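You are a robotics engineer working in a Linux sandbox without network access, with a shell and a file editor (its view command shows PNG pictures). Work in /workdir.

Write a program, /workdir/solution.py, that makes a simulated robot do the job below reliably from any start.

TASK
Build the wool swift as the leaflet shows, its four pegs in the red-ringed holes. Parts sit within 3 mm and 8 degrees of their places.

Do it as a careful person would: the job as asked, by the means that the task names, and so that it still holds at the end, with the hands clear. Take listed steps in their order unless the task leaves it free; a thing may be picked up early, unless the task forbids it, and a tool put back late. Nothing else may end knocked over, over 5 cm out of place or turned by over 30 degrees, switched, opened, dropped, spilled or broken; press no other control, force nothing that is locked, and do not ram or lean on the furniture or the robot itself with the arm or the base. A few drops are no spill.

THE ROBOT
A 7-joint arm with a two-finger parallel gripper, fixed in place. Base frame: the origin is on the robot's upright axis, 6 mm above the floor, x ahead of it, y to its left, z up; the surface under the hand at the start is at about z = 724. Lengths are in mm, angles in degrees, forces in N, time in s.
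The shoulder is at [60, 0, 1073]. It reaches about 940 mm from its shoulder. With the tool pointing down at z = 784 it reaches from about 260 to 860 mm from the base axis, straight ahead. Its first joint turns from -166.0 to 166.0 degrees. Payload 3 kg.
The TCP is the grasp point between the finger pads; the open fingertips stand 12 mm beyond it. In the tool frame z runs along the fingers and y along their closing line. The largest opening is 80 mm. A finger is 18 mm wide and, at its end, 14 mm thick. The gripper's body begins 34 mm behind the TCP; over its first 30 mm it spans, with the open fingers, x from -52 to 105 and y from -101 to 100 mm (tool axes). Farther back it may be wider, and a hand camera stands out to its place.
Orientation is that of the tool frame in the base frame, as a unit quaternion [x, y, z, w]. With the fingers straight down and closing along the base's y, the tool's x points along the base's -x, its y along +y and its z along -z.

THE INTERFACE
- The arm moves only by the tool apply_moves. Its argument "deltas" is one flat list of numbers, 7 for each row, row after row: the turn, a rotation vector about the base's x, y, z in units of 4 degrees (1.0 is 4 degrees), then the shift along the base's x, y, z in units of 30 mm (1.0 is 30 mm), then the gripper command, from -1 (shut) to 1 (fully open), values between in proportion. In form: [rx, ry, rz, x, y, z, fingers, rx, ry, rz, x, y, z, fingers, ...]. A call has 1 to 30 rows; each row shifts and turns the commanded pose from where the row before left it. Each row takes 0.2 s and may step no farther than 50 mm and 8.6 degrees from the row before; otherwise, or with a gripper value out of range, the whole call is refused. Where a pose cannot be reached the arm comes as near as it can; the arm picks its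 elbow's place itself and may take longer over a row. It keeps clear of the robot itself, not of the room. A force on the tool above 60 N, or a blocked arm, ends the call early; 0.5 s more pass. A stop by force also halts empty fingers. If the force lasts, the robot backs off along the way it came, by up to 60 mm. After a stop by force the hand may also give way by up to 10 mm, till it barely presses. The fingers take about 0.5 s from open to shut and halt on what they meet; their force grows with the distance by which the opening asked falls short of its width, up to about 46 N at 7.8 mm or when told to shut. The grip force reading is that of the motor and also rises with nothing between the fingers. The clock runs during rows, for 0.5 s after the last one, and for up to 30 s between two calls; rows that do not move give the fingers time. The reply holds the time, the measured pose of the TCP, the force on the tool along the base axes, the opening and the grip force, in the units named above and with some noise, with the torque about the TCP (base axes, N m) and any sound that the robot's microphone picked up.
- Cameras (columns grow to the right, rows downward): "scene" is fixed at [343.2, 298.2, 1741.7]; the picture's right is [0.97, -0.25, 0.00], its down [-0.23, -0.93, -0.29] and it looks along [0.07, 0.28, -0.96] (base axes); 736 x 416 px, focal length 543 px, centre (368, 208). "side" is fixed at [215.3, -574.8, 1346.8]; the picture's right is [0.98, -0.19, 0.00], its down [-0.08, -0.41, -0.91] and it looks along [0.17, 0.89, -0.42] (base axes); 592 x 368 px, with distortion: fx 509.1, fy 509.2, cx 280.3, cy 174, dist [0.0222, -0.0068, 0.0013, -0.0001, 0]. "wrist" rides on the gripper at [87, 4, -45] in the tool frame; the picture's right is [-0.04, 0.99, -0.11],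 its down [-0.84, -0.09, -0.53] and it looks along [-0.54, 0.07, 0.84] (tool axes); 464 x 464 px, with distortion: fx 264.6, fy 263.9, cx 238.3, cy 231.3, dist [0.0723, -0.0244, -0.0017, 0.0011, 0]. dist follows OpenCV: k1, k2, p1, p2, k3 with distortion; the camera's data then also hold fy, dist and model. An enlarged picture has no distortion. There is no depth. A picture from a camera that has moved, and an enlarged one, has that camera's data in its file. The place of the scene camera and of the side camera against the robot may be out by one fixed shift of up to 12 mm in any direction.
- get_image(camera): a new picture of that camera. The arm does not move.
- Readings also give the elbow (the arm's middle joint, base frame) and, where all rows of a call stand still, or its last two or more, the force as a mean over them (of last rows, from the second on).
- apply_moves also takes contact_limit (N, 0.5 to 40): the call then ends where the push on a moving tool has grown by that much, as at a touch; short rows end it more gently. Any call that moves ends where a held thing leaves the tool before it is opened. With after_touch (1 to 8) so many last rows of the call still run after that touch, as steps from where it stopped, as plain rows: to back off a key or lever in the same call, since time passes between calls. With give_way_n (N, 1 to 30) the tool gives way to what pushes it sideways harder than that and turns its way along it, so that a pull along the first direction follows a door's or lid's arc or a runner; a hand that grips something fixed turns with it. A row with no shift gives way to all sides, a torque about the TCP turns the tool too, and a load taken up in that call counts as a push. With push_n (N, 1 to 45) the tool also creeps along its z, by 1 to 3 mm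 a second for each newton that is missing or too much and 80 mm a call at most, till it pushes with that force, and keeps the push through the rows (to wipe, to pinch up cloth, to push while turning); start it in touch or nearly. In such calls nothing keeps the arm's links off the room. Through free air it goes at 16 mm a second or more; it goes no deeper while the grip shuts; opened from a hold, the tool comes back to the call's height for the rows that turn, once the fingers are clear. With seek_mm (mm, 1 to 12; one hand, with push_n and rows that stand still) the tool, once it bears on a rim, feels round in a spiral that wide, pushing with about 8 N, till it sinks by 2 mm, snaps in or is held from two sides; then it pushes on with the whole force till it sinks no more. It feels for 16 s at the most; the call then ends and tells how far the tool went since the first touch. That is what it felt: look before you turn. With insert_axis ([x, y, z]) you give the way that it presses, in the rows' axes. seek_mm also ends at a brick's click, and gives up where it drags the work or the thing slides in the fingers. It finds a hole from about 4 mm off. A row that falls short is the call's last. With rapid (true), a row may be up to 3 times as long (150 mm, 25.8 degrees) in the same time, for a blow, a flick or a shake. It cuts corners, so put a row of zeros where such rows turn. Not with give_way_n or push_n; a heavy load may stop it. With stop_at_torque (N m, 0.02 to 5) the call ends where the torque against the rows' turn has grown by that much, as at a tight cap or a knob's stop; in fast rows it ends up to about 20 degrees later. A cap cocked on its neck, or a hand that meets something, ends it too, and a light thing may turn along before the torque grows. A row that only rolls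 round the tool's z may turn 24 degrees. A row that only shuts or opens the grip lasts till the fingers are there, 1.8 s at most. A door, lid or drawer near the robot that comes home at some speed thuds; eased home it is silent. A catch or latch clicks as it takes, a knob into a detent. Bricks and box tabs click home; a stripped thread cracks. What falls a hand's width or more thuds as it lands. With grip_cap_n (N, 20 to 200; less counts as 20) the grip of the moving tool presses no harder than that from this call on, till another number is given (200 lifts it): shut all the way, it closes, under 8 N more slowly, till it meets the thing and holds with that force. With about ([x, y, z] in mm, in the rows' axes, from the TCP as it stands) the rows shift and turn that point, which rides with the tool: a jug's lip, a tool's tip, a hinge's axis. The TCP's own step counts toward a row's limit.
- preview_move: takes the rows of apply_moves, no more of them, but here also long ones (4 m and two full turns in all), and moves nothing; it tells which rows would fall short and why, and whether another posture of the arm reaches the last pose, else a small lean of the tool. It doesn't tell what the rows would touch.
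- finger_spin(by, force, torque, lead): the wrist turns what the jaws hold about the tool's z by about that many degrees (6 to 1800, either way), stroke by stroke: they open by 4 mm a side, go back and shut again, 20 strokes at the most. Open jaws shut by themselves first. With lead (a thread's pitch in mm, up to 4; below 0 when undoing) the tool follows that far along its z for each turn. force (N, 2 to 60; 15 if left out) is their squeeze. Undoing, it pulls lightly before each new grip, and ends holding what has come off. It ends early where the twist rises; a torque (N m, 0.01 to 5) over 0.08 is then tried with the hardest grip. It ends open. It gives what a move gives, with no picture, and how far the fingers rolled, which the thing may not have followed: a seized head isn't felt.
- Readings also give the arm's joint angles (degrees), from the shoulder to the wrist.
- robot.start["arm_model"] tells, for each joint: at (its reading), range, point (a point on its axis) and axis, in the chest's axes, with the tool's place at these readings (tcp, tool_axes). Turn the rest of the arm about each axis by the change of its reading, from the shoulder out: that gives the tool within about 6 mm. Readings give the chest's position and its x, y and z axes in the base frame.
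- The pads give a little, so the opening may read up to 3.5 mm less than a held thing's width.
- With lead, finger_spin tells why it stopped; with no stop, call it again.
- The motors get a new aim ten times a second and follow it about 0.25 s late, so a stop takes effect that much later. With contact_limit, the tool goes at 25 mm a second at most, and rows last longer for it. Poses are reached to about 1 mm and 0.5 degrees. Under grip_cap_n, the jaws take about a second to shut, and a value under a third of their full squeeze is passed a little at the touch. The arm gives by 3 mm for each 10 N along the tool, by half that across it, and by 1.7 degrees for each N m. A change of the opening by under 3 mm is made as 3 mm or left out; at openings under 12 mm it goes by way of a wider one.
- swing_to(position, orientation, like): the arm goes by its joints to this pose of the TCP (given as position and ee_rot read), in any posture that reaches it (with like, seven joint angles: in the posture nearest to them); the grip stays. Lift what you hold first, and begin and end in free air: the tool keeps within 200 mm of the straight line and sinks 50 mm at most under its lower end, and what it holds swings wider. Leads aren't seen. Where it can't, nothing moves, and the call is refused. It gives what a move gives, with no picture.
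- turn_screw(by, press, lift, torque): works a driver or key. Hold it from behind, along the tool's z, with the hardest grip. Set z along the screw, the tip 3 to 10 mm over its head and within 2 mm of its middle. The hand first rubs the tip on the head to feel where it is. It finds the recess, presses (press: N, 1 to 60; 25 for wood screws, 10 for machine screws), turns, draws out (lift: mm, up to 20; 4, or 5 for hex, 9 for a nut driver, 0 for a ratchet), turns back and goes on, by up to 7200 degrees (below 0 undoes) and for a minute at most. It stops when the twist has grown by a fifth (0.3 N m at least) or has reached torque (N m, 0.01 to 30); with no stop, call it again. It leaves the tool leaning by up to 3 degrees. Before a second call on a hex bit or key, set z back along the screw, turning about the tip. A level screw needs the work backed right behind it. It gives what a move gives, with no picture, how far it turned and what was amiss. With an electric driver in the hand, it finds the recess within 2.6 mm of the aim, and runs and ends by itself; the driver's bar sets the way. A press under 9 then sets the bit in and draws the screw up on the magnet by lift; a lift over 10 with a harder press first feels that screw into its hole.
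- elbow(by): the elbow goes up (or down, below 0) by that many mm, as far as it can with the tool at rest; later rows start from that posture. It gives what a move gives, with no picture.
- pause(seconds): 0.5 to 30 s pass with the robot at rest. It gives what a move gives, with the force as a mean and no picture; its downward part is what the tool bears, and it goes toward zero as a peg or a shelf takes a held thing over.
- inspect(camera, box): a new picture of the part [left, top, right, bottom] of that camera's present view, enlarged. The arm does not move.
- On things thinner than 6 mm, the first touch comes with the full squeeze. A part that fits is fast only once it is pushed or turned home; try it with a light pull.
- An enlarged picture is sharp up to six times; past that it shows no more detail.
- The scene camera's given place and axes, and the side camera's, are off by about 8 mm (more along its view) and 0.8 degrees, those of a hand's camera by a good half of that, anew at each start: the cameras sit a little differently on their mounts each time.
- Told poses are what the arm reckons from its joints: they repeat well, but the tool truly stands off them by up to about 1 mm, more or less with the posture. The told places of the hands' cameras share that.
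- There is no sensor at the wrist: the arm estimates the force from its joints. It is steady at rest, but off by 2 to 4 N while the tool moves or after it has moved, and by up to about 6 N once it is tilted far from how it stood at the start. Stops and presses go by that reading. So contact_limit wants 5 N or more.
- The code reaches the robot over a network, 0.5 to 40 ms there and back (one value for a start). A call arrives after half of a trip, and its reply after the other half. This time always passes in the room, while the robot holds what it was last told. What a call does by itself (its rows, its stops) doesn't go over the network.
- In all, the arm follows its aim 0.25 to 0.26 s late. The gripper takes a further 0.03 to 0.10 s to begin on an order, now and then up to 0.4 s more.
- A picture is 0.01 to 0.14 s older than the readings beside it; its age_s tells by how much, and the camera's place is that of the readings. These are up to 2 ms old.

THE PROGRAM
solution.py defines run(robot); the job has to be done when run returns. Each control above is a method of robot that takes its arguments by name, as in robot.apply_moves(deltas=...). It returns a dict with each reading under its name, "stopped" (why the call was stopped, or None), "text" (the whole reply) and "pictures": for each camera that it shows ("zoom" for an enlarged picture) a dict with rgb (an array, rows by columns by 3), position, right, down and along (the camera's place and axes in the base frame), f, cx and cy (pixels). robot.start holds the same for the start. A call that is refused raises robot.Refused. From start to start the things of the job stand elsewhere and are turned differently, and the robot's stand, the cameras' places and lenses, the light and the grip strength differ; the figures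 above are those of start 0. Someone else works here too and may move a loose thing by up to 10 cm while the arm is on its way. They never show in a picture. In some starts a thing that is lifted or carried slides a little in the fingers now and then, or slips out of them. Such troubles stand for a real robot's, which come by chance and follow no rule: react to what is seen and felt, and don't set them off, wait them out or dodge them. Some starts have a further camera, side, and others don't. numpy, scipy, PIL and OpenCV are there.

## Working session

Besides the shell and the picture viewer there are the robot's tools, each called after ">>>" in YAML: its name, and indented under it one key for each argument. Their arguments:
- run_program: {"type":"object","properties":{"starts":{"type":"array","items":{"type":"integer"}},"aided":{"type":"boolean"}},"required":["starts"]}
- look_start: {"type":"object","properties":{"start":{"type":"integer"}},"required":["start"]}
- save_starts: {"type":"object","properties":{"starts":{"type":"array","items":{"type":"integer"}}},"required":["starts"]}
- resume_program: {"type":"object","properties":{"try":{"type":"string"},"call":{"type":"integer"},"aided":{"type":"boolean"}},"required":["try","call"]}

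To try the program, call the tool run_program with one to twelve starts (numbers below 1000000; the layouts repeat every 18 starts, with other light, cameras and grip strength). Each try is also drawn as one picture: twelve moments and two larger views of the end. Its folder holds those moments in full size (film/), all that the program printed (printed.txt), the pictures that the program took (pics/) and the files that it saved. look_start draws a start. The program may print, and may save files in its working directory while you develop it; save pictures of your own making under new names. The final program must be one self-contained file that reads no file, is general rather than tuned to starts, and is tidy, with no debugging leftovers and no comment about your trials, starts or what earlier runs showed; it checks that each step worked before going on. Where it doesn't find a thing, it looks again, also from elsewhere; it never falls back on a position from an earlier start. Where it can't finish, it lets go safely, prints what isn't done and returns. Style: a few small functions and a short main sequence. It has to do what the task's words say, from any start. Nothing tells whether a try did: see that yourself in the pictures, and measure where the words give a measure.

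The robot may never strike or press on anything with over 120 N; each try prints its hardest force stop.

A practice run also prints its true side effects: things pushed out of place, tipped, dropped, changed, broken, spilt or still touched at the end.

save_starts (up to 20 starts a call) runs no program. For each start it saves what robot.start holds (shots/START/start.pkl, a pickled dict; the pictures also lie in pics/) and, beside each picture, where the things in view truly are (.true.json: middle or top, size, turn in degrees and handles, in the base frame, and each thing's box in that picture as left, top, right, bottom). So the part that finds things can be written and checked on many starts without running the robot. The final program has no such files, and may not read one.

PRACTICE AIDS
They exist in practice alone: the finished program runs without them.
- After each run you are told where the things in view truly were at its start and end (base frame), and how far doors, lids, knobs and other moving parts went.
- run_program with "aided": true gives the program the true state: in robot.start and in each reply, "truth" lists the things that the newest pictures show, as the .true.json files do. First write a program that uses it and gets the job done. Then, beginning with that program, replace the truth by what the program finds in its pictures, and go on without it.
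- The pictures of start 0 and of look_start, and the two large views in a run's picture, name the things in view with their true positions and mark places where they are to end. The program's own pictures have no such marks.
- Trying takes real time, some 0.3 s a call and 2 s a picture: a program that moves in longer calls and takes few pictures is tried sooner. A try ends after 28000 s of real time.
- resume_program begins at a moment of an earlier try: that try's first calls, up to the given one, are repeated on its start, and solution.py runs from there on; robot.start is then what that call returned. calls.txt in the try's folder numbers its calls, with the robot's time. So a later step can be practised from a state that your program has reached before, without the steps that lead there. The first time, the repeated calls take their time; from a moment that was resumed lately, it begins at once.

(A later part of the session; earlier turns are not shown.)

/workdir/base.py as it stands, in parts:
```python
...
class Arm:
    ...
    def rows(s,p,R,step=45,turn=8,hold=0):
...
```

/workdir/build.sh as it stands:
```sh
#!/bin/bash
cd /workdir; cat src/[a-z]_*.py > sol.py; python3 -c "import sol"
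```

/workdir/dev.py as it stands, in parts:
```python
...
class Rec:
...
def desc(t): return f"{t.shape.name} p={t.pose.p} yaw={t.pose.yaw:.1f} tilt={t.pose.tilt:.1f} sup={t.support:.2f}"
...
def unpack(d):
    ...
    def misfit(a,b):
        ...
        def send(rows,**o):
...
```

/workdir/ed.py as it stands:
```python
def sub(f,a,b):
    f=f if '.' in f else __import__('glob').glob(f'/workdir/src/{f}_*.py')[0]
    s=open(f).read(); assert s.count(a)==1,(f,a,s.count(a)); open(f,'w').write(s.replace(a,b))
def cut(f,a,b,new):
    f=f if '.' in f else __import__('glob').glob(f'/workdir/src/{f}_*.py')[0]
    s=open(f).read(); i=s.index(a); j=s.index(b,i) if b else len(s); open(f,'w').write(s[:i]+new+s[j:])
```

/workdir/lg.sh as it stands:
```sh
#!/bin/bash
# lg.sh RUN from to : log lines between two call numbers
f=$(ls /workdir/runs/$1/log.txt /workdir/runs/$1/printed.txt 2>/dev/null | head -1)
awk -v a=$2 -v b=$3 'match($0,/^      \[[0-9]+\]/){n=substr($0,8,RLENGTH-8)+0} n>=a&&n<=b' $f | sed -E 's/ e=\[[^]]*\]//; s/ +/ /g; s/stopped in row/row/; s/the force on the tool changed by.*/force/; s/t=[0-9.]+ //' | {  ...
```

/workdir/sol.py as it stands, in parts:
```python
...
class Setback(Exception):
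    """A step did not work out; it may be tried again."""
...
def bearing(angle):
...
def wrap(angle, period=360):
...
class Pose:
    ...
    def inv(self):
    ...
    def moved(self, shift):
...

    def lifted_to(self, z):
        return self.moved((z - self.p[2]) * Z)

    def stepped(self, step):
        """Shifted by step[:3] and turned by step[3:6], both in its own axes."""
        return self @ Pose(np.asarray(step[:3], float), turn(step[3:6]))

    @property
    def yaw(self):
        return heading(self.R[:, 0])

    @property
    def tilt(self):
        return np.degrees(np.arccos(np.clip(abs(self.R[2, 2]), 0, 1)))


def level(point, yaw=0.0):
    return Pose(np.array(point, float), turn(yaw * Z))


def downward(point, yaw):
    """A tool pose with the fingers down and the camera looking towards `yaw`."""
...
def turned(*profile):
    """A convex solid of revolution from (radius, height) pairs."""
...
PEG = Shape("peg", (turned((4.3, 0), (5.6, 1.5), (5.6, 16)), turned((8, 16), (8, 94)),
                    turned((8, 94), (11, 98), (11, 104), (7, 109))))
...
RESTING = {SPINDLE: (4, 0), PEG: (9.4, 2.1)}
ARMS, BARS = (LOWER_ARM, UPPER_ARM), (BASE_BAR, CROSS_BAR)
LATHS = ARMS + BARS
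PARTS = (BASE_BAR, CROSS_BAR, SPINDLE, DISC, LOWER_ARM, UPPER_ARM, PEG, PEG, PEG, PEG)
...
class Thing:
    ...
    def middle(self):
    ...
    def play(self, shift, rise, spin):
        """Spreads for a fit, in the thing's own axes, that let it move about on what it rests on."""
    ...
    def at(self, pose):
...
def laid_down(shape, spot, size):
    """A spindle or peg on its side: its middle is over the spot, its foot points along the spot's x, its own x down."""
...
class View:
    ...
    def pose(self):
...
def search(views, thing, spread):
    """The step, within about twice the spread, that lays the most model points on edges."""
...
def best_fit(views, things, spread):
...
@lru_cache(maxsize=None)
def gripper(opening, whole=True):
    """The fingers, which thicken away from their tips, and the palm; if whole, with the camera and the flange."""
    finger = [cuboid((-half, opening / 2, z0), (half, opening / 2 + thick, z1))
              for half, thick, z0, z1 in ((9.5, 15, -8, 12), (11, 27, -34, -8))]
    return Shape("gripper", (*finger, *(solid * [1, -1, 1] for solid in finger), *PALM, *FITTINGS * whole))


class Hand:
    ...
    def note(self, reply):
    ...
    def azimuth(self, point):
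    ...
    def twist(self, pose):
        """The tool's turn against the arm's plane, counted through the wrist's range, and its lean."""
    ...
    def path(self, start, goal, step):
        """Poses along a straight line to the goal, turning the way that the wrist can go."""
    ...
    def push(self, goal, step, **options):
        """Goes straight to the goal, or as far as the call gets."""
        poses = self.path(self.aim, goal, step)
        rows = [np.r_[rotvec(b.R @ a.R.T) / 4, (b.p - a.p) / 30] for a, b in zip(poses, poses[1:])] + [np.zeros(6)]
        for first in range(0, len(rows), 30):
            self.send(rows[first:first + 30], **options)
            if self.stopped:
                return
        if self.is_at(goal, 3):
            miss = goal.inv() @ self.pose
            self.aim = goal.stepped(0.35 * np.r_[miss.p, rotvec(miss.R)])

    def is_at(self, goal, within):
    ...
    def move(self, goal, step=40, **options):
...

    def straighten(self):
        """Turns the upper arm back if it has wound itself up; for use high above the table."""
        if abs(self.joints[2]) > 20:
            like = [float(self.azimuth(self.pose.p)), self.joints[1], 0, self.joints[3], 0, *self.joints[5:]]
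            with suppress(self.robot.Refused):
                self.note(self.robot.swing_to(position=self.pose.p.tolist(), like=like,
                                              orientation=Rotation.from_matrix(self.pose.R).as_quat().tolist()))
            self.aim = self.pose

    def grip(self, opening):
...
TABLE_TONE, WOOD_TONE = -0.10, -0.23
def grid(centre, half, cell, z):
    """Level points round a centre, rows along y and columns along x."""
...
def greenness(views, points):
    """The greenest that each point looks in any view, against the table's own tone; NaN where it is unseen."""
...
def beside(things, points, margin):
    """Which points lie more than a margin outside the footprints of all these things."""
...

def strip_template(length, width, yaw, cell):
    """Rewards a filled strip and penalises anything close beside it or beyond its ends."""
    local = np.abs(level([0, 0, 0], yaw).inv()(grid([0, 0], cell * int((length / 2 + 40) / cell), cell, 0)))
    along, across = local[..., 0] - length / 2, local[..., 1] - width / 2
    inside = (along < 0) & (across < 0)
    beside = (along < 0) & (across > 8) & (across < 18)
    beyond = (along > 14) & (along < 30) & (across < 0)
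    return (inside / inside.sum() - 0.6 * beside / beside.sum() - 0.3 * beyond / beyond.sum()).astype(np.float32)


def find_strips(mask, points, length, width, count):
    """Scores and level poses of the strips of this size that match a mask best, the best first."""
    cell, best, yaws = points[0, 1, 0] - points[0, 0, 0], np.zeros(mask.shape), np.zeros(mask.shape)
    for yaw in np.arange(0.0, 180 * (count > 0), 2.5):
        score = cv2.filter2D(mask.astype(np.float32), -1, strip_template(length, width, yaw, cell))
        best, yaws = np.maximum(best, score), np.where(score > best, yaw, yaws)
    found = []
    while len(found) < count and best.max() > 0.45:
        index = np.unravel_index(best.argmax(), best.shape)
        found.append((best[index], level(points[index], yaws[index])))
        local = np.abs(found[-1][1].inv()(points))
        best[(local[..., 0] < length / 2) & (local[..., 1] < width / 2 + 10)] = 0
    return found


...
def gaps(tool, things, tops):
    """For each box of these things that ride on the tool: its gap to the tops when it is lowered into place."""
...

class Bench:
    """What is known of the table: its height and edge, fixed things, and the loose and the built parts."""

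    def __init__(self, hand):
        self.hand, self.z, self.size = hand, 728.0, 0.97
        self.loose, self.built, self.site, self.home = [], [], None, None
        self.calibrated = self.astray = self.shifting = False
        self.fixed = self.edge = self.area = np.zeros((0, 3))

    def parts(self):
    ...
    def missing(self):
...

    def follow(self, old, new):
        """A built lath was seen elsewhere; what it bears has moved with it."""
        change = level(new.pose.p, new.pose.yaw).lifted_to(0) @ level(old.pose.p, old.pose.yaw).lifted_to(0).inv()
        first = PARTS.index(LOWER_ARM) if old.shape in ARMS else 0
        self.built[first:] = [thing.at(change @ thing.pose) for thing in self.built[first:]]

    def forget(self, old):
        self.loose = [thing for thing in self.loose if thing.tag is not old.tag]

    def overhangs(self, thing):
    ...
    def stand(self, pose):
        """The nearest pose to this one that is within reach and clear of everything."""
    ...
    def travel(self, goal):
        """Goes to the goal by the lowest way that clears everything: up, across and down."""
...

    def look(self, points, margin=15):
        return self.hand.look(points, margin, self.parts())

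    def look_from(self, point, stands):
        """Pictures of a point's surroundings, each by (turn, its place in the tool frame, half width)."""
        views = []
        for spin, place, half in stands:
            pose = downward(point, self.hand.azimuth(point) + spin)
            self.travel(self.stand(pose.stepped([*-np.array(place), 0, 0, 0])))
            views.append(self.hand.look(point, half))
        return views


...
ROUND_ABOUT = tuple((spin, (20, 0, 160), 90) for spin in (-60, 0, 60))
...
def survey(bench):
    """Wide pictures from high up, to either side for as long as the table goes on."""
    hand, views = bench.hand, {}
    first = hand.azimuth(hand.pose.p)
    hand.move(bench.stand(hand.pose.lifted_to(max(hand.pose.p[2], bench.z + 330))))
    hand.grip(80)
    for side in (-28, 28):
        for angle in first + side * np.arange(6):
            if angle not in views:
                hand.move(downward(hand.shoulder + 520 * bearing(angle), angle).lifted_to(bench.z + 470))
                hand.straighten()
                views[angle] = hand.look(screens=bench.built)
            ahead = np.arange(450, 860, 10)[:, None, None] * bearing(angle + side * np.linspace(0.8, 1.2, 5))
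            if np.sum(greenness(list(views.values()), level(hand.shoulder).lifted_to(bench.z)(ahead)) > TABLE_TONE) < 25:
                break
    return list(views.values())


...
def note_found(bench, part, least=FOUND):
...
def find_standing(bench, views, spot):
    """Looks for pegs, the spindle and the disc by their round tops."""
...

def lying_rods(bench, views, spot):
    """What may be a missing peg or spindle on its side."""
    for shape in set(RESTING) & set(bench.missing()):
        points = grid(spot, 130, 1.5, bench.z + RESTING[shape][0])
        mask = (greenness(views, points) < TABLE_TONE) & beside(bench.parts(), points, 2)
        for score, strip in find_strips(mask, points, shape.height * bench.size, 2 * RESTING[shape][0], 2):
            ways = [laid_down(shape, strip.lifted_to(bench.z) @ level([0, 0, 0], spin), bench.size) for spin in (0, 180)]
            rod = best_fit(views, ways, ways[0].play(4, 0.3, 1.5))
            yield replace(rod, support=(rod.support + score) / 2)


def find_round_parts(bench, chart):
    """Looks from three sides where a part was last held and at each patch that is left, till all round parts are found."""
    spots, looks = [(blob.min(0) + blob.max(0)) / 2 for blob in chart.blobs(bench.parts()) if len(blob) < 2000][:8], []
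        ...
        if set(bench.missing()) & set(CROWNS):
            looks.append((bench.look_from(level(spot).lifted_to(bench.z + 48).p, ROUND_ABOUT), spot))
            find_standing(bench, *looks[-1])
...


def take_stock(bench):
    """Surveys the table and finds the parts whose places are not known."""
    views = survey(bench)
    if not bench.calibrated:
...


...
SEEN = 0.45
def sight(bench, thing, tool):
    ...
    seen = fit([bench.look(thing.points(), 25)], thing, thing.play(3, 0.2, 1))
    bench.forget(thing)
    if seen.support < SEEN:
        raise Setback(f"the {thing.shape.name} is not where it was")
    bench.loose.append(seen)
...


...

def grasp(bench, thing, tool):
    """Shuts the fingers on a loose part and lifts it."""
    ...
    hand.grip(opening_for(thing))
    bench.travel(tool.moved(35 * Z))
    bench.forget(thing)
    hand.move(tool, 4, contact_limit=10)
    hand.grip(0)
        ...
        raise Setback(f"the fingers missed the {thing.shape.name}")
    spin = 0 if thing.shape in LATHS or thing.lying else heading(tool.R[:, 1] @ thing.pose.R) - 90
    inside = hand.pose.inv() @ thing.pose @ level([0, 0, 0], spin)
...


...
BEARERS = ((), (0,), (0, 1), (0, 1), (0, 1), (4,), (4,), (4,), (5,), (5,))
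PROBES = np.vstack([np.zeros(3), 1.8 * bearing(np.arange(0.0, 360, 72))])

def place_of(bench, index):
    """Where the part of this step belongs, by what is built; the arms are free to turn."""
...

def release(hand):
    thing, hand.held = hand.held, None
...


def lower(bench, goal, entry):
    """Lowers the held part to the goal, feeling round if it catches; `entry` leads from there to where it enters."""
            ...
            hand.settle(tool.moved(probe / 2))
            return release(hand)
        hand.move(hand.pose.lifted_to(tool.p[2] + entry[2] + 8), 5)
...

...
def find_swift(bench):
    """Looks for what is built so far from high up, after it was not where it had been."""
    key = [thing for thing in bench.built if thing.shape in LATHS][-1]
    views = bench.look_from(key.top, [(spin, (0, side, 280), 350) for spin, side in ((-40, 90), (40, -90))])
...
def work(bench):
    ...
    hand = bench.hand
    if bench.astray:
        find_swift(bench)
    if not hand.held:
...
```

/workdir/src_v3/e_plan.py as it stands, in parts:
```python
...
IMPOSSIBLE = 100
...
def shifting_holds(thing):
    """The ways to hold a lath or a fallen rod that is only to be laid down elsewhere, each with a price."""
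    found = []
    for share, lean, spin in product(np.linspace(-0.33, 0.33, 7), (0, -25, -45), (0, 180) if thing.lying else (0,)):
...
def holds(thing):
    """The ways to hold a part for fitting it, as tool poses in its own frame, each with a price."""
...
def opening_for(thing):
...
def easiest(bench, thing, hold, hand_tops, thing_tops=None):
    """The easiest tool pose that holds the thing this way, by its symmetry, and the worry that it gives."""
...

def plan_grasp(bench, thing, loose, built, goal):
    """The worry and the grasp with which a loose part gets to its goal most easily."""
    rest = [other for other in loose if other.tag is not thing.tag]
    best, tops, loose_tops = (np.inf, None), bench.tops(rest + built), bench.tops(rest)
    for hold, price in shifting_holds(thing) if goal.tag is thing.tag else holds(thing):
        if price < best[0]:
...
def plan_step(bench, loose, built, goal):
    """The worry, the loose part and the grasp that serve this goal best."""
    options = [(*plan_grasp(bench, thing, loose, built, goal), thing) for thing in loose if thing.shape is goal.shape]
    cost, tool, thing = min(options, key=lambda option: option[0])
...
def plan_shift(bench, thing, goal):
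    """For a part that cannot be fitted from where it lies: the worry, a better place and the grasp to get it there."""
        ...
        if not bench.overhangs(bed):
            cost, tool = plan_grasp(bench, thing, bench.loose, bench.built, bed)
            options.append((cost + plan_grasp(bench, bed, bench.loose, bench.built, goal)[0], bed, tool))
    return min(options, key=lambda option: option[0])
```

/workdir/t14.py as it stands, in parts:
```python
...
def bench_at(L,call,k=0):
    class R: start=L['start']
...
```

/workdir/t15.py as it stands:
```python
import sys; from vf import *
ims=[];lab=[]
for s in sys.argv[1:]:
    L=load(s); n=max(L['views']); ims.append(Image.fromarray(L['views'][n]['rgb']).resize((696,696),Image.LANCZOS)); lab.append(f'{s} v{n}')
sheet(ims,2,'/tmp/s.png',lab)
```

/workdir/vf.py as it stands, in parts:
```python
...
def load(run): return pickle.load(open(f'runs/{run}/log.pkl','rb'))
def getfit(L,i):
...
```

```bash
cd /workdir && cat > /tmp/e.py <<'E'
import sys; sys.path.insert(0,'/workdir')
from ed import *
cut('c','def strip_template','    found = []\n    while','''def strip_template(length, width, yaw, cell, penalty):
    """Rewards a filled strip and penalises anything close beside it or beyond its ends."""
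    local = np.abs(level([0, 0, 0], yaw).inv()(grid([0, 0], cell * int(length / 2 / cell + 10), cell, 0)))
    along, across = (local[..., 0] - length / 2) / cell, (local[..., 1] - width / 2) / cell
    inside = (along < 0) & (across < 0)
    flanks = (along < 0) & (across > 2) & (across < 4.5)
    beyond = (along > 3.5) & (along < 7.5) & (across < 0)
    return (inside / inside.sum() - penalty * (flanks / flanks.sum() + 0.5 * beyond / beyond.sum())).astype(np.float32)


def find_strips(mask, points, length, width, count, penalty=0.6):
    """Scores and level poses of the strips of this size that match a mask best, the best first."""
    cell, best, yaws = points[0, 1, 0] - points[0, 0, 0], np.zeros(mask.shape), np.zeros(mask.shape)
    for yaw in np.arange(0.0, 180, 2.5):
        score = cv2.filter2D(mask.astype(np.float32), -1, strip_template(length, width, yaw, cell, penalty))
        best, yaws = np.maximum(best, score), np.where(score > best, yaw, yaws)
''')
cut('d','def lying_rods','def find_round_parts','''def lying_rods(bench, views, spot):
    """What may be a missing peg or spindle on its side. The spindle's edges are faint, as they mirror the table."""
    for shape in set(RESTING) & set(bench.missing()):
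        radius = RESTING[shape][0]
        points = grid(spot, 130, 1.5, bench.z + radius)
        mask = np.clip(1.4 * np.nan_to_num(greenness(views, points)) / TABLE_TONE - 0.4, 0, 1) * beside(bench.parts(), points, 2)
        for score, strip in find_strips(mask, points, shape.height * bench.size, 1.6 * radius, 2, 1.0):
            ways = [laid_down(shape, strip.lifted_to(bench.z) @ level([0, 0, 0], spin), bench.size) for spin in (0, 180)]
            rod = best_fit(views, ways, ways[0].play(radius / 2, 0.3, 1.5))
            yield replace(rod, support=max(score, (rod.support + score) / 2))


''')
E
python3 /tmp/e.py && ./build.sh && cat > t18.py <<'E'
from t14 import *
import multiprocessing as mp
def one(s):
    L=load(s); seen=set(); out=[s]
    for i,f in enumerate(L['fits']):
        if f[0]=='lying_rods' and tuple(f[1]) not in seen and len(seen)<6:
            seen.add(tuple(f[1])); who,vs,t0,sp,r=getfit(L,i)
            n=max(n for n,_ in L['states'] if n<f[1][0]); b=bench_at(L,n,-1)
            c=vs[1].pose; ray=c.R@np.r_[(vs[1].extent/2-vs[1].centre)/vs[1].f,1]; spot=c.p+ray*(b.z+48-c.p[2])/ray[2]
            out.append(f"  {f[1]} {[x.name for x in b.missing()]} "+' ; '.join(f"{r.middle[:2].round(1)} {r.support:.2f}" for r in sol.lying_rods(b,vs,spot)))
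    return '\n'.join(out)
with mp.Pool(4) as p: print('\n'.join(p.map(one,[f'021_start{s}' for s in (19,24,26,27,29,13,17,20,33,34)])))
E
nproc; python3 t18.py
```

```text
2
021_start19
  [128, 130, 132] ['spindle'] [531.7 216.7] 0.96 ; [655.4 186.4] 0.66
  [134, 136, 138] ['spindle'] [725.1 112.8] 0.58 ; [719.6 238.7] 0.57
  [140, 142, 144] ['spindle'] [529.9 218.8] 0.98 ; [656.9 183.9] 0.60
  [172, 174, 176] ['spindle'] [530.3 218.2] 0.92 ; [654.5 187.1] 0.66
  [178, 180, 182] ['spindle'] [721.7 114.5] 0.57 ; [719.2 238.7] 0.56
  [184, 186, 188] ['spindle'] [530.1 218.8] 0.98 ; [656.5 184.5] 0.60
021_start24
  [144, 146, 148] ['spindle'] [512.  363.2] 0.99 ; [474.9 473.9] 0.70
  [150, 152, 154] ['spindle'] [724.6 246.4] 0.56 ; [635.9 225.3] 0.55
  [156, 158, 160] ['spindle'] [656.4 198.4] 0.58 ; [635.2 225.3] 0.54
  [162, 164, 166] ['spindle'] [512.1 363. ] 0.97 ; [467.4 470.4] 0.59
021_start26
  [147, 149, 151] ['spindle'] [339.1 506.6] 0.90 ; [261.7 557.1] 0.51
  [153, 155, 157] ['spindle'] [621.1 428.9] 0.55 ; [649.  402.6] 0.54
  [159, 161, 163] ['spindle'] 
  [165, 167, 169] ['spindle'] [339.1 506.7] 0.88 ; [326.5 634. ] 0.68
  [171, 173, 175] ['spindle'] [618.3 425.2] 0.55 ; [645.4 401.1] 0.54
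  [207, 209, 211] ['spindle'] [337.8 508.3] 0.91 ; [291.1 609.4] 0.49
021_start27
  [148, 150, 152] ['spindle'] [638.  -23.5] 0.99 ; [531.9  77.1] 0.74
  [154, 156, 158] ['spindle'] [ 688.4 -235.6] 0.78 ; [ 654.9 -223.4] 0.64
  [160, 162, 164] ['spindle'] [ 560.  -356.2] 0.57 ; [ 563.7 -321.8] 0.53
  [191, 193, 195] ['spindle'] [638.2 -23.4] 0.98 ; [532.   77.5] 0.79
  [197, 199, 201] ['spindle'] [ 688.8 -236. ] 0.76 ; [ 643.5 -365.5] 0.60
  [203, 205, 207] ['spindle'] [ 559.7 -359.7] 0.58 ; [ 563.6 -322.2] 0.55
021_start29
  [154, 156, 158] ['spindle'] [573.5 267.8] 0.97 ; [677.  267.9] 0.61
  [160, 162, 164] ['spindle'] [783.2 396.5] 0.93 ; [764.  305.6] 0.62
  [166, 168, 170] ['spindle'] [572.5 269.1] 0.97 ; [677.4 267.5] 0.55
  [172, 174, 176] ['spindle'] [732.8 426.2] 0.90 ; [763.2 406.2] 0.50
  [206, 208, 210] ['spindle'] [573.4 267.9] 0.98 ; [676.8 268.2] 0.64
  [212, 214, 216] ['spindle'] [783.6 396.6] 0.93 ; [764.5 305.9] 0.61
021_start13
  [285, 287, 289] ['peg'] [172.7 418.7] 0.57 ; [191.9 486.4] 0.71
  [291, 293, 295] ['peg'] [728.5 217.6] 0.48 ; [662.1 286.2] 0.47
  [297, 299, 301] ['peg'] [672.9 232.1] 0.54
  [303, 305, 307] ['peg'] [191.9 486.1] 0.93
021_start17
  [261, 263, 265] ['peg'] [517. 394.] 0.59
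  [267, 269, 271] ['peg'] [802.9   6.9] 0.57 ; [739.7  79.6] 0.49
  [273, 275, 277] ['peg'] [338.6 618.2] 0.94
  [279, 281, 283] ['peg'] [752.8  24.8] 0.49
  [340, 342, 344] ['peg'] 
  [346, 348, 350] ['peg'] [800.9   8.5] 0.48
021_start20
  [297, 299, 301] ['peg'] [396.6 291.3] 0.88
  [303, 305, 307] ['peg'] [642.9 362.9] 0.49 ; [684.8 283.5] 0.48
  [309, 311, 313] ['peg'] [638.7 298.3] 0.54
  [315, 317, 319] ['peg'] [396.8 291.5] 0.96 ; [465.7 389.1] 0.59
  [321, 323, 325] ['peg'] [600.7 496.5] 0.81 ; [396.2 623. ] 0.66
  [381, 383, 385] ['peg'] [572.2 445.1] 0.94 ; [409.6 434.9] 0.58
021_start33
  [248, 250, 252] ['peg'] [409.2 695.1] 0.79
  [254, 256, 258] ['peg'] [626.9 282.8] 0.56
  [260, 262, 264] ['peg'] [631.3 288. ] 0.50 ; [577.6 292.7] 0.49
  [289, 291, 293] ['peg', 'peg'] [409.3 695.2] 0.78
  [295, 297, 299] ['peg', 'peg'] [625.6 281.3] 0.57 ; [625.6 351.3] 0.49
  [301, 303, 305] ['peg', 'peg'] [630.6 288.3] 0.52 ; [576.3 293.8] 0.50
021_start34
  [275, 277, 279] ['peg'] [653.  490.6] 0.95 ; [756.6 542.3] 0.50
  [281, 283, 285] ['peg'] [769.3 255.4] 0.56 ; [709.6 326.6] 0.50
  [287, 289, 291] ['peg'] [652.7 490.5] 0.95
  [293, 295, 297] ['peg'] [718.4 273.2] 0.51
  [299, 301, 303] ['peg'] 
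  [305, 307, 309] ['peg'] 
```

```bash
cd /workdir && cat > /tmp/e.py <<'E'
import sys; sys.path.insert(0,'/workdir')
from ed import *
sub('d','''    def look_from(self, point, stands):''','''    def look_from(self, point, stands, screens=()):''')
sub('d','''views.append(self.hand.look(point, half))''','''views.append(self.hand.look(point, half, screens))''')
sub('d','''        mask = np.clip(1.4 * np.nan_to_num(greenness(views, points)) / TABLE_TONE - 0.4, 0, 1) * beside(bench.parts(), points, 2)
''','''        mask = np.nan_to_num(np.clip(1.4 * greenness(views, points) / TABLE_TONE - 0.4, 0, 1), nan=0.3)
''')
cut('d','            looks.append((bench.look_from(level(spot)','def take_stock','''            looks.append((bench.look_from(level(spot).lifted_to(bench.z + 48).p, ROUND_ABOUT, bench.parts()), spot))
            find_standing(bench, *looks[-1])
    for rod in sorted((rod for look in looks for rod in lying_rods(bench, *look)), key=lambda rod: -rod.support):
        note_found(bench, rod, 0.7)


''')
sub('t18.py',"            c=vs[1]","            for v in vs: v.screens=v.screens+b.parts()\n            c=vs[1]")
E
python3 /tmp/e.py && ./build.sh && python3 t18.py
```

```text
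021_start19
  [128, 130, 132] ['spindle'] [531.7 216.7] 0.96
  [134, 136, 138] ['spindle'] 
  [140, 142, 144] ['spindle'] [529.9 218.8] 0.98
  [172, 174, 176] ['spindle'] [530.3 218.2] 0.92
  [178, 180, 182] ['spindle'] 
  [184, 186, 188] ['spindle'] [530.1 218.8] 0.98
021_start24
  [144, 146, 148] ['spindle'] [512.  363.2] 0.99
  [150, 152, 154] ['spindle'] 
  [156, 158, 160] ['spindle'] 
  [162, 164, 166] ['spindle'] [512.1 363. ] 0.97
021_start26
  [147, 149, 151] ['spindle'] [339.2 506.5] 0.90
  [153, 155, 157] ['spindle'] [620.8 428.3] 0.46
  [159, 161, 163] ['spindle'] 
  [165, 167, 169] ['spindle'] [339.3 506.4] 0.88
  [171, 173, 175] ['spindle'] 
  [207, 209, 211] ['spindle'] [339.2 506.6] 0.90
021_start27
  [148, 150, 152] ['spindle'] [638.  -23.5] 0.99
  [154, 156, 158] ['spindle'] 
  [160, 162, 164] ['spindle'] 
  [191, 193, 195] ['spindle'] [638.2 -23.4] 0.98
  [197, 199, 201] ['spindle'] [ 641.7 -365.8] 0.46
  [203, 205, 207] ['spindle'] 
021_start29
  [154, 156, 158] ['spindle'] [573.5 267.8] 0.97 ; [676.6 268.3] 0.57
  [160, 162, 164] ['spindle'] 
  [166, 168, 170] ['spindle'] [572.5 269.1] 0.97
  [172, 174, 176] ['spindle'] 
  [206, 208, 210] ['spindle'] [573.4 267.9] 0.98 ; [676.7 268.5] 0.57
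  [212, 214, 216] ['spindle'] 
021_start13
  [285, 287, 289] ['peg'] [191.9 486.4] 0.70
  [291, 293, 295] ['peg'] [675.9 233.1] 0.50
  [297, 299, 301] ['peg'] [672.8 232. ] 0.55
  [303, 305, 307] ['peg'] [191.9 486.1] 0.93
021_start17
  [261, 263, 265] ['peg'] 
  [267, 269, 271] ['peg'] [803.   7.] 0.47 ; [753.1  28.3] 0.46
  [273, 275, 277] ['peg'] [338.6 618.2] 0.94
  [279, 281, 283] ['peg'] [752.7  24.8] 0.52
  [340, 342, 344] ['peg'] 
  [346, 348, 350] ['peg'] 
021_start20
  [297, 299, 301] ['peg'] [396.6 291.3] 0.81
  [303, 305, 307] ['peg'] [640.  301.5] 0.50
  [309, 311, 313] ['peg'] [637.2 299.6] 0.58
  [315, 317, 319] ['peg'] [396.8 291.5] 0.96
  [321, 323, 325] ['peg'] 
  [381, 383, 385] ['peg'] [572.2 445.1] 0.86
021_start33
  [248, 250, 252] ['peg'] [409.2 695.1] 0.79
  [254, 256, 258] ['peg'] [627.  282.9] 0.48 ; [579.4 294.4] 0.49
  [260, 262, 264] ['peg'] [577.7 292.8] 0.52 ; [627.7 287.2] 0.46
  [289, 291, 293] ['peg', 'peg'] [409.3 695.2] 0.78
  [295, 297, 299] ['peg', 'peg'] [632.2 289.2] 0.49 ; [579.3 294.3] 0.48
  [301, 303, 305] ['peg', 'peg'] [577.2 293. ] 0.52 ; [631.  289.2] 0.47
021_start34
  [275, 277, 279] ['peg'] [653.  490.6] 0.95 ; [756.6 542.3] 0.50
  [281, 283, 285] ['peg'] [767.4 253.7] 0.46
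  [287, 289, 291] ['peg'] [652.7 490.5] 0.95
  [293, 295, 297] ['peg'] [718.4 273.2] 0.52
  [299, 301, 303] ['peg'] 
  [305, 307, 309] ['peg'] 
```

```bash
cd /workdir && python3 t15.py 021_start20 021_start33 021_start17; ./lg.sh 021_start17 420 432 j | cut -c1-260; grep -A3 '\[42[5-9]\]' runs/021_start17/log.txt | grep -o "\['.*" | head
```

```text
 [421] apply n=3 p=[174.0, 432.6, 825.1] F=[0.6, -3.3, 1.4] w=15.6 j=[100, 15, -16, 145, -82, 37, -32] 
 [422] apply n=18 p=[355.7, 290.2, 893.6] F=[-1.0, -1.2, 1.1] w=24.5 j=[123, -17, -88, 152, -160, 12, 92] 
DROP peg [355.7, 290.2, 893.6]
 [423] apply n=2 p=[355.8, 290.3, 893.6] F=[-1.0, -1.2, 1.2] w=0.0 j=[123, -17, -88, 152, -160, 12, 92] 
Setback with the peg: the peg slipped out of the fingers
== call 423: step 8 peg
 [424] apply n=30 p=[496.7, 179.0, 1079.2] F=[-0.8, -2.1, 2.8] w=0.0 j=[86, -54, -60, 154, -103, 49, -186] 
 [425] apply n=10 p=[539.2, 145.7, 1135.3] F=[-0.9, -2.5, 2.8] w=0.0 j=[77, -37, -69, 135, -141, -6, -206] 
Setback with the peg: the arm did not get to [ 356. 290. 1066.] (None)
== call 425: step 8 peg
 [426] apply n=2 p=[539.1, 145.6, 1135.0] F=[-1.2, -2.4, 3.4] w=79.4 j=[77, -37, -69, 135, -142, -6, -206] 
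 [427] apply n=30 p=[544.0, 147.6, 1155.1] F=[-0.7, -1.3, 2.0] w=79.4 j=[72, -12, -60, 114, -164, -33, -66] ['out of reach, approached as far as the arm can: row 17 (row 17: joint 5, 6 at its end (1 i
 [428] apply n=24 p=[544.1, 147.5, 1155.2] F=[0.0, -0.8, 2.1] w=79.4 j=[69, -11, -57, 114, -164, -33, -62] ['out of reach, approached as far as the arm can: row 1 (row 1: joint 5, 6 at its end (1 is a
Setback with the peg: the arm did not get to [ 558. 151. 1206.] (None)
== call 428: step 8 peg
 [429] apply n=30 p=[543.7, 148.6, 1153.0] F=[0.8, -0.6, 2.8] w=79.4 j=[68, -11, -55, 114, -164, -32, -58] ['out of reach, approached as far as the arm can: row 1 (row 1: joint 5, 6 at its end (1 is a
 [430] apply n=10 p=[539.4, 154.1, 1145.6] F=[-1.0, -1.4, 2.0] w=79.4 j=[-21, -8, 33, 115, -165, -33, -34] ['out of reach, approached as far as the arm can: row 4 (row 4: joint 5, 6 at its end (1 is a
Setback with the peg: the arm did not get to [ 496. 217. 1077.] (None)
Not fitted: peg, peg
 [431] apply n=30 p=[536.4, 155.2, 1144.7] F=[0.4, -1.3, 2.1] w=79.4 j=[-22, -9, 34, 115, -164, -33, -33] ['out of reach, approached as far as the arm can: row 1 (row 1: joint 5, 6 at its end (1 is at
 [432] apply n=1 p=[536.5, 155.0, 1144.6] F=[0.6, -1.2, 2.1] w=79.4 j=[-22, -9, 34, 115, -164, -33, -33] 
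overview failed the arm did not get to [ 381. 223. 1156.] (None)
END built 8 cpu 50.933225339
['out of reach, approached as far as the arm can: row 17 (row 17: joint 5, 6 at its end (1 is at the shoulder); short by 2.0 mm and 5.0 degrees)']
['out of reach, approached as far as the arm can: row 1 (row 1: joint 5, 6 at its end (1 is at the shoulder); short by 1.0 mm and 3.0 degrees)']
['out of reach, approached as far as the arm can: row 1 (row 1: joint 5, 6 at its end (1 is at the shoulder); short by 1.0 mm and 3.0 degrees)']
['out of reach, approached as far as the arm can: row 4 (row 4: joint 5, 6 at its end (1 is at the shoulder); short by 2.0 mm and 7.0 degrees)']
```

View /tmp/s.png

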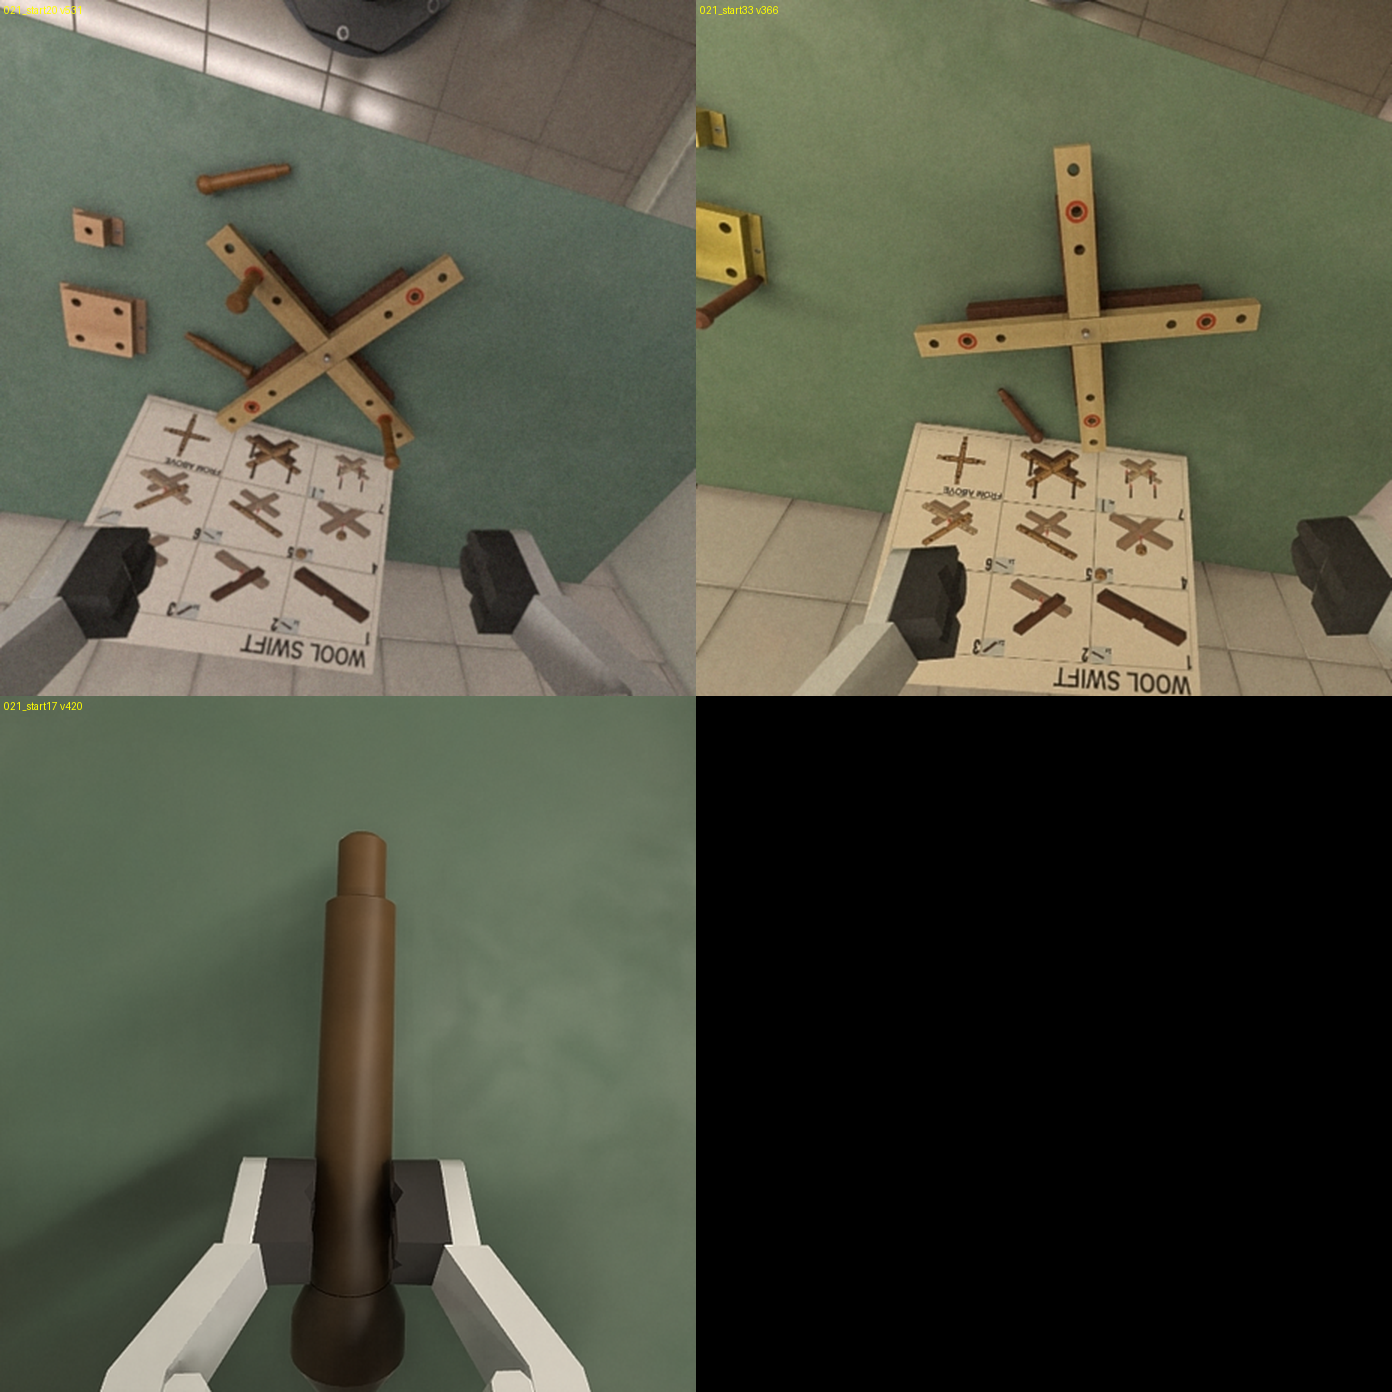

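```bash
cd /workdir && cat > t19.py <<'E'
import re,glob,sys,numpy as np
for f in sorted(sum((glob.glob(f'runs/{a}*/log.txt') for a in sys.argv[1:]),[])):
    j=None; out=[]; J=[]
    for l in open(f):
        m=re.search(r' j=\[([^\]]+)\]',l)
        if m: j=[int(x) for x in m.group(1).split(',')]; J.append(j)
        if l.startswith('== call') and j: out.append(f'{j[2]}/{j[4]}')
    print(f.split('/')[1],np.abs(J).max(0)[[2,4]],' '.join(out))
E
python3 t19.py 019 021; python3 -c "
import pickle;d=pickle.load(open('/workdir/shots/0/start.pkl','rb'));print(d['arm_model'])"
```

```text
019_start13 [45 28] -13/12 12/-10 -4/4 -4/4 -5/6 -6/6 -27/22 -15/12 -4/3 -2/1 -20/17 -22/18 -15/12 -3/2 -15/12
019_start17 [56 30] 4/2 0/-8 -5/-5 -15/2 -15/3 -38/-16 -37/20 -6/-4 -15/3 -15/2 -40/-18 -36/20 -5/-5 -5/-5
019_start18 [37 30] 0/0 -8/8 2/-2 1/-1 10/-8 -8/9 2/-1 -6/2 7/0
019_start19 [56 32] 9/-6 8/-8 2/-1 -10/7 -21/16 -10/8 -28/21 -5/5 -7/5 7/-4 4/-3 4/-3 11/-8 -8/8 8/-4 -2/0 3/0
019_start20 [44 38] 0/0 -6/6 -5/4 -11/9 -1/1 -12/10 -21/17 -2/2 -3/3 -2/2 -1/1 8/-7 -10/9 5/-4 3/0 10/-3
019_start22 [44 30] 3/-2 -10/10 3/-2 4/-3 8/-6 -9/8 7/-4 9/0 19/-2
019_start23 [54 33] 0/0 -8/7 10/-8 -11/10 -15/16 -10/9 -15/16 -19/20 -12/13 -3/3 -12/13 -3/4 -18/18 -12/13 -3/4 -13/14
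019_start24 [53 34] -2/0 12/-14 24/-21 0/1 -11/8 0/0 -12/9 -25/18 1/-1 2/-1 -3/4 15/-14 3/-2 14/2 3/-1
019_start25 [50 27] -2/0 21/-18 -6/4 -7/6 0/0 -13/10 -26/21 0/0 -18/14 -2/1 -11/9 -8/10 -18/14 0/0 -11/9
019_start3 [49 43] 3/-2 7/-7 -9/8 -20/18 -21/19 6/-3 0/-10 -4/3 1/-1 -42/35 -24/18 -13/0 -30/15 -29/-8
019_start34 [65 55] 19/-18 36/-31 12/-10 -3/2 -12/10 -3/3 -25/26 1/0 1/-1 -1/1 9/-28 0/-1 9/0 -5/4 2/-1 -12/10 -1/1 -13/11 -13/10 -9/7 -1/1 -12/10 -2/2 -13/11 -8/7 -2/2 -11/10 -1/1
019_start9 [47 25] -10/9 12/-10 -9/6 -25/18 -13/10 -24/18 -32/23 -13/9 -25/17 1/0 0/0 -10/7 10/-5 20/5 3/-1 2/1
021_start13 [121 142] -13/11 12/-10 13/-4 15/-8 -1/1 20/-12 14/-6 25/0 50/-4 121/-23 58/-34
021_start17 [132 165] 1/0 36/-46 -3/3 8/-4 8/-5 21/-9 -1/0 13/-8 19/-5 16/-7 -2/1 2/1 -8/0 -3/10 -88/-160 -69/-141 -57/-164
021_start19 [56 32] 6/-1 5/-5 2/-1 -13/9 -13/8 -12/9
021_start20 [44 45] 3/0 -6/6 9/-7 -5/8 10/-9 17/-14 -1/1 16/-10 10/-2 8/1 2/1 -4/3 3/0 -4/4 -14/15
021_start24 [73 77] -2/0 23/-36 -12/5 -27/22 -26/11 16/-18
021_start26 [46 31] 12/-8 -11/10 -8/6 1/-1 -9/6 11/-8
021_start27 [55 30] 15/-10 -4/3 8/-5 25/-8 -18/13 -2/1
021_start28 [28 20] 11/-15 11/-15 11/-15
021_start29 [46 34] 9/-8 -13/12 -7/6 -3/0 -12/10 -10/8
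021_start30 [50 34] 5/-2 26/-32 26/-32 26/-32
021_start33 [68 55] 47/-45 31/-30 20/-16 18/-15 13/-11 35/-24 17/-15 16/-15 -34/26 -39/12
021_start34 [ 60 152] 17/-16 34/-28 22/-14 20/-15 16/-13 38/-50 -21/-14 -23/20 -21/19 -23/18 -28/-3 -23/13 -21/5 24/-24 7/-47 51/-50 54/-45 10/-8
{'at': [29.31, -17.99, 1.52, 142.18, 0.64, 55.84, 30.44], 'range': [[-164.0, 164.0], [-99.0, 99.0], [-164.0, 164.0], [6.0, 174.0], [-164.0, 164.0], [-33.0, 179.0], [-209.0, 119.0]], 'point': [[60.0, 0.0, 0.0], [60.0, 0.0, 0.0], [-25.1, -47.8, 300.5], [42.2, -7.5, 326.0], [355.6, 177.6, 178.5], [355.6, 177.6, 178.5], [431.4, 222.2, 71.4]], 'axis': [[0.0, 0.0, 1.0], [-0.4895, 0.872, 0.0], [-0.2694, -0.1512, 0.9511], [-0.5114, 0.8593, -0.0082], [0.7132, 0.419, -0.562], [-0.506, 0.8625, 0.001], [-0.001, 0.0005, -1.0]], 'slides': [False, False, False, False, False, False, False], 'tcp': [431.3, 222.3, -28.6], 'tool_axes': [[-1.0, 0.0007, 0.001], [0.0007, 1.0, 0.0005], [-0.001, 0.0005, -1.0]]}
```

```bash
cd /workdir && cat > /tmp/e.py <<'E'
import sys; sys.path.insert(0,'/workdir')
from ed import *
sub('d','note_found(bench, rod, 0.7)','note_found(bench, rod, 0.65)')
sub('f','''    bench.forget(thing)
    if seen.support < SEEN:
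''','''    bench.forget(thing)
    if seen.support < (SEEN / 2 if thing.lying else SEEN):
''')
# posture
cut('b','    def straighten','    def grip','''    @property
    def wound(self):
        """How far the upper arm or the forearm has turned out of the arm's plane."""
        return max(abs(self.joints[2]), abs(self.joints[4]))

    def unwind(self, goal):
        """Swings to a pose high above the table, with the arm back in its plane."""
        like = [float(self.azimuth(goal.p)), 0, 0, 110, 0, 70, -float(self.twist(goal)[0])]
        orientation = Rotation.from_matrix(goal.R).as_quat().tolist()
        with suppress(self.robot.Refused):
            self.note(self.robot.swing_to(position=goal.p.tolist(), orientation=orientation, like=like))
        self.aim = self.pose

''')
sub('b','''            self.send(rows[first:first + 30], **options)
            if self.stopped:
''','''            self.send(rows[first:first + 30], **options)
            if self.stopped or not self.is_at(poses[:first + 31][-1], 8):
''')
sub('d','''    hand.move(bench.stand(hand.pose.lifted_to(max(hand.pose.p[2], bench.z + 330))))
    hand.grip(80)
''','''    bench.rise()
    hand.grip(80)
''')
sub('d','''                hand.straighten()
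''','''                if hand.wound > 20:
                    hand.unwind(hand.pose)
''')
sub('d','''    def look(self, points, margin=15):''','''    def rise(self):
        """Takes the hand up, clear of everything, and unwinds the arm there."""
        hand = self.hand
        hand.push(self.stand(hand.pose.lifted_to(max(hand.pose.p[2], self.z + 350))), 40)
        if hand.pose.p[2] < self.z + 250:
            raise Setback(f"the arm did not get up ({hand.stopped})")
        if hand.wound > 45 or hand.pose.tilt > 20:
            yaw = hand.azimuth(hand.pose.p) + np.clip(hand.twist(hand.pose)[0], -90, 180)
            hand.unwind(self.stand(downward(hand.pose.p, yaw)))

    def look(self, points, margin=15):''')
sub('g','''        hand.move(bench.stand(hand.pose.lifted_to(max(hand.pose.p[2], bench.z + 330))))
''','''        bench.rise()
''')
sub('g','''    if bench.astray:
        find_swift''','''    if hand.wound > 60:
        bench.rise()
    if bench.astray:
        find_swift''')
# stacks
cut('d','    def follow','    def forget','''    def follow(self, old, new):
        """A built lath was seen elsewhere; the rest has moved with it."""
        self.built = carried(self.built, old, new.pose)

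''')
sub('d','''class Bench:''','''def carried(stack, lath, place):
    """Where stacked parts get to when one lath among them slides to a place; the arms turn without the foot."""
    old, new = (level(pose.p, pose.yaw).lifted_to(0) for pose in (lath.pose, place))
    turning = PARTS if lath.shape in BARS else (*ARMS, PEG)
    return [part.at(new @ old.inv() @ part.pose if part.shape in turning else part.pose.moved(new.p - old.p))
            for part in stack]


def top_lath(stack):
    return [part for part in stack if part.shape in LATHS][-1]


class Bench:''')
sub('f','''key = [thing for thing in bench.built if thing.shape in LATHS][-1]''','key = top_lath(bench.built)')
open('/workdir/src/e_plan.py','a').write('''

def slides_freely(bench, stack, shift, spin, tops):
    """Whether stacked parts touch nothing and stay on the table while their top lath is shifted and turned."""
    key = top_lath(stack)
    stages = [carried(stack, key, key.pose.moved(t * shift) @ level([0, 0, 0], t * spin)) for t in (1, 0.6, 0.3)]
    return all(gaps(part.pose, [part], tops).min() > 3 and not (part.pose.p[2] < bench.z + 9 and bench.overhangs(part))
               for stage in stages for part in stage)


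def ways_to_make_room(bench, thing):
    """Slides of a loose lath, or of all that is built, away from a part: the worry, the lath, its grasp and its new place."""
    for stack in [bench.built] * bool(bench.built) + [[other] for other in bench.loose if other.shape in LATHS]:
        key, rest = top_lath(stack), [other for other in bench.parts() if other not in (*stack, thing)]
        if key is thing or beside(stack, thing.middle, 150):
            continue
        tops = bench.tops([*rest, thing])
        for way, far, spin in product(np.arange(0.0, 360, 30), (20, 60, 110), (0, -30, 30)):
            if slides_freely(bench, stack, far * bearing(way), spin, tops):
                place = key.pose.moved(far * bearing(way)) @ level([0, 0, 0], spin)
                after = bench.tops(rest + carried(stack, key, place))
                taking = min(price + easiest(bench, thing, hold, after)[0] for hold, price in shifting_holds(thing))
                cost, tool = plan_grasp(bench, key, [*rest, thing], [], key.at(place), holds(key))
                yield taking + cost + far / 100 + abs(spin) / 100, key, tool, place
''')
sub('e','''def plan_grasp(bench, thing, loose, built, goal):
    """The worry and the grasp with which a loose part gets to its goal most easily."""''','''def plan_grasp(bench, thing, loose, built, goal, choices):
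    """The worry and the grasp with which a loose part gets to its goal most easily, by one of these holds."""''')
sub('e','''shifting_holds(thing) if goal.tag is thing.tag else holds(thing):''','choices:')
sub('e','''plan_grasp(bench, thing, loose, built, goal), thing) for thing in loose if thing.shape is goal.shape]''','''plan_grasp(bench, thing, loose, built, goal, holds(thing)), thing)
               for thing in loose if thing.shape is goal.shape]''')
sub('e','''bench.built, bed)
''','''bench.built, bed, shifting_holds(thing))
''')
sub('e','''bench.built, goal)[0], bed''','''bench.built, goal, holds(bed))[0], bed''')
sub('e','''    """The ways to hold a lath or a fallen rod that is only to be laid down elsewhere, each with a price."""
''','''    """The ways to hold a part that is only to be laid down elsewhere, each with a price."""
    if not thing.lying and thing.shape not in LATHS:
        return holds(thing)
''')
cut('f','def grasp','    spin = 0 if','''def clasp(bench, thing, tool):
    """Brings the fingers down round a part and shuts them on it."""
    hand, width = bench.hand, thing.shape.width * thing.size
    hand.grip(opening_for(thing))
    bench.travel(tool.moved(35 * Z))
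    hand.move(tool, 4, contact_limit=10)
    hand.grip(0)
    if not 0.6 * width - 1 < hand.width < width + 2:
        let_go(hand, thing)
        raise Setback(f"the fingers missed the {thing.shape.name}")


def let_go(hand, thing):
    hand.held = None
    hand.grip(opening_for(thing))
    hand.move(hand.pose.moved(40 * Z), 8)


def make_room(bench, thing):
    """Slides aside what keeps the hand from a part."""
    cost, lath, tool, place = min(ways_to_make_room(bench, thing), key=lambda way: way[0], default=[np.inf] * 4)
    bench.forget(thing)
    if cost >= IMPOSSIBLE:
        raise Setback(f"there is no room to take and fit the {thing.shape.name}")
    bench.astray = lath in bench.built
    clasp(bench, lath, tool)
    bench.hand.push(place @ lath.pose.inv() @ tool, 5, contact_limit=15)
    if bench.astray:
        bench.follow(lath, lath.at(bench.hand.pose @ tool.inv() @ lath.pose))
    let_go(bench.hand, lath)


def grasp(bench, thing, tool):
    """Shuts the fingers on a loose part and lifts it."""
    hand = bench.hand
    clasp(bench, thing, tool)
''')
sub('f','''    bench.travel(tool.moved(35 * Z))
    hand.move''','''    bench.travel(tool.moved(35 * Z))
    bench.forget(thing)
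    hand.move''')
cut('f','    cost, tool = plan_grasp(bench, thing, bench.loose','\n\n# ----','''    cost, tool = plan_grasp(bench, thing, bench.loose, bench.built, goal, holds(thing))
    bench.shifting = cost >= IMPOSSIBLE and (thing.lying or thing.shape in LATHS)
    if bench.shifting:
        cost, bench.home, tool = plan_shift(bench, thing, goal)
    if cost < IMPOSSIBLE:
        grasp(bench, thing, tool)
    else:
        make_room(bench, thing)
''')
cut('f','def release','def lower','')
sub('f','return release(hand)','return let_go(hand, goal)')
sub('g','release(hand)','let_go(hand, hand.held)')
sub('f','''PROBES = np.vstack([np.zeros(3), 1.8 * bearing(np.arange(0.0, 360, 72))])''','''PROBES = np.vstack([np.zeros(3), 1.8 * bearing(np.arange(0.0, 360, 72)), 4 * bearing(np.arange(20.0, 360, 40))])''')
E
python3 /tmp/e.py && ./build.sh && cat > t20.py <<'E'
from t14 import *
for s in ('021_start20','021_start33','021_start26','021_start27'):
    L=load(s); b=bench_at(L,L['states'][-1][0],-1)
    if not b.loose: 
        n=[n for n,st in L['states'] if st['loose']][-1]; b=bench_at(L,n,0)
    rods=[unpack(f[5]) for f in L['fits'] if f[0]=='sight' and unpack(f[5]).lying] or [unpack(L['fits'][{'021_start26':74,'021_start27':63}[s]][5])]
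    done=[]
    for r in rods:
        if any(sol.misfit(r,d)<10 for d in done): continue
        done.append(r); b.loose=[t for t in b.loose if not t.lying or sol.misfit(t,r)>10]+[r]
        goal=sol.place_of(b,len(b.built)); t0=time.time()
        print(s,desc(r),'direct',round(sol.plan_grasp(b,r,b.loose,b.built,goal,sol.holds(r))[0],1),'shift',round(sol.plan_shift(b,r,goal)[0],1),round(time.time()-t0,1)); t0=time.time()
        W=sorted(sol.ways_to_make_room(b,r),key=lambda w:w[0])
        for c,k,tool,pl in W[:2]: print('    ',len(W),round(c,1),k.shape.name,pl.p-k.pose.p,sol.wrap(pl.yaw-k.pose.yaw).round(),round(time.time()-t0,1))
E
python3 t20.py
```

```text
021_start20 peg p=[349.38 311.23 735.06] yaw=-22.5 tilt=87.9 sup=0.88 direct 208.8 shift 206.8 1.3
     6 1.1 upper arm [-60.   0.   0.] -30.0 0.3
     6 1.6 upper arm [-110.    0.    0.] -30.0 0.3Traceback (most recent call last):
  File "/workdir/t20.py", line 6, in <module>
    rods=[unpack(f[5]) for f in L['fits'] if f[0]=='sight' and unpack(f[5]).lying] or [unpack(L['fits'][{'021_start26':74,'021_start27':63}[s]][5])]
                                                                                                        ~~~~~~~~~~~~~~~~~~~~~~~~~~~~~~~~~~~^^^
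KeyError: '021_start33'
```

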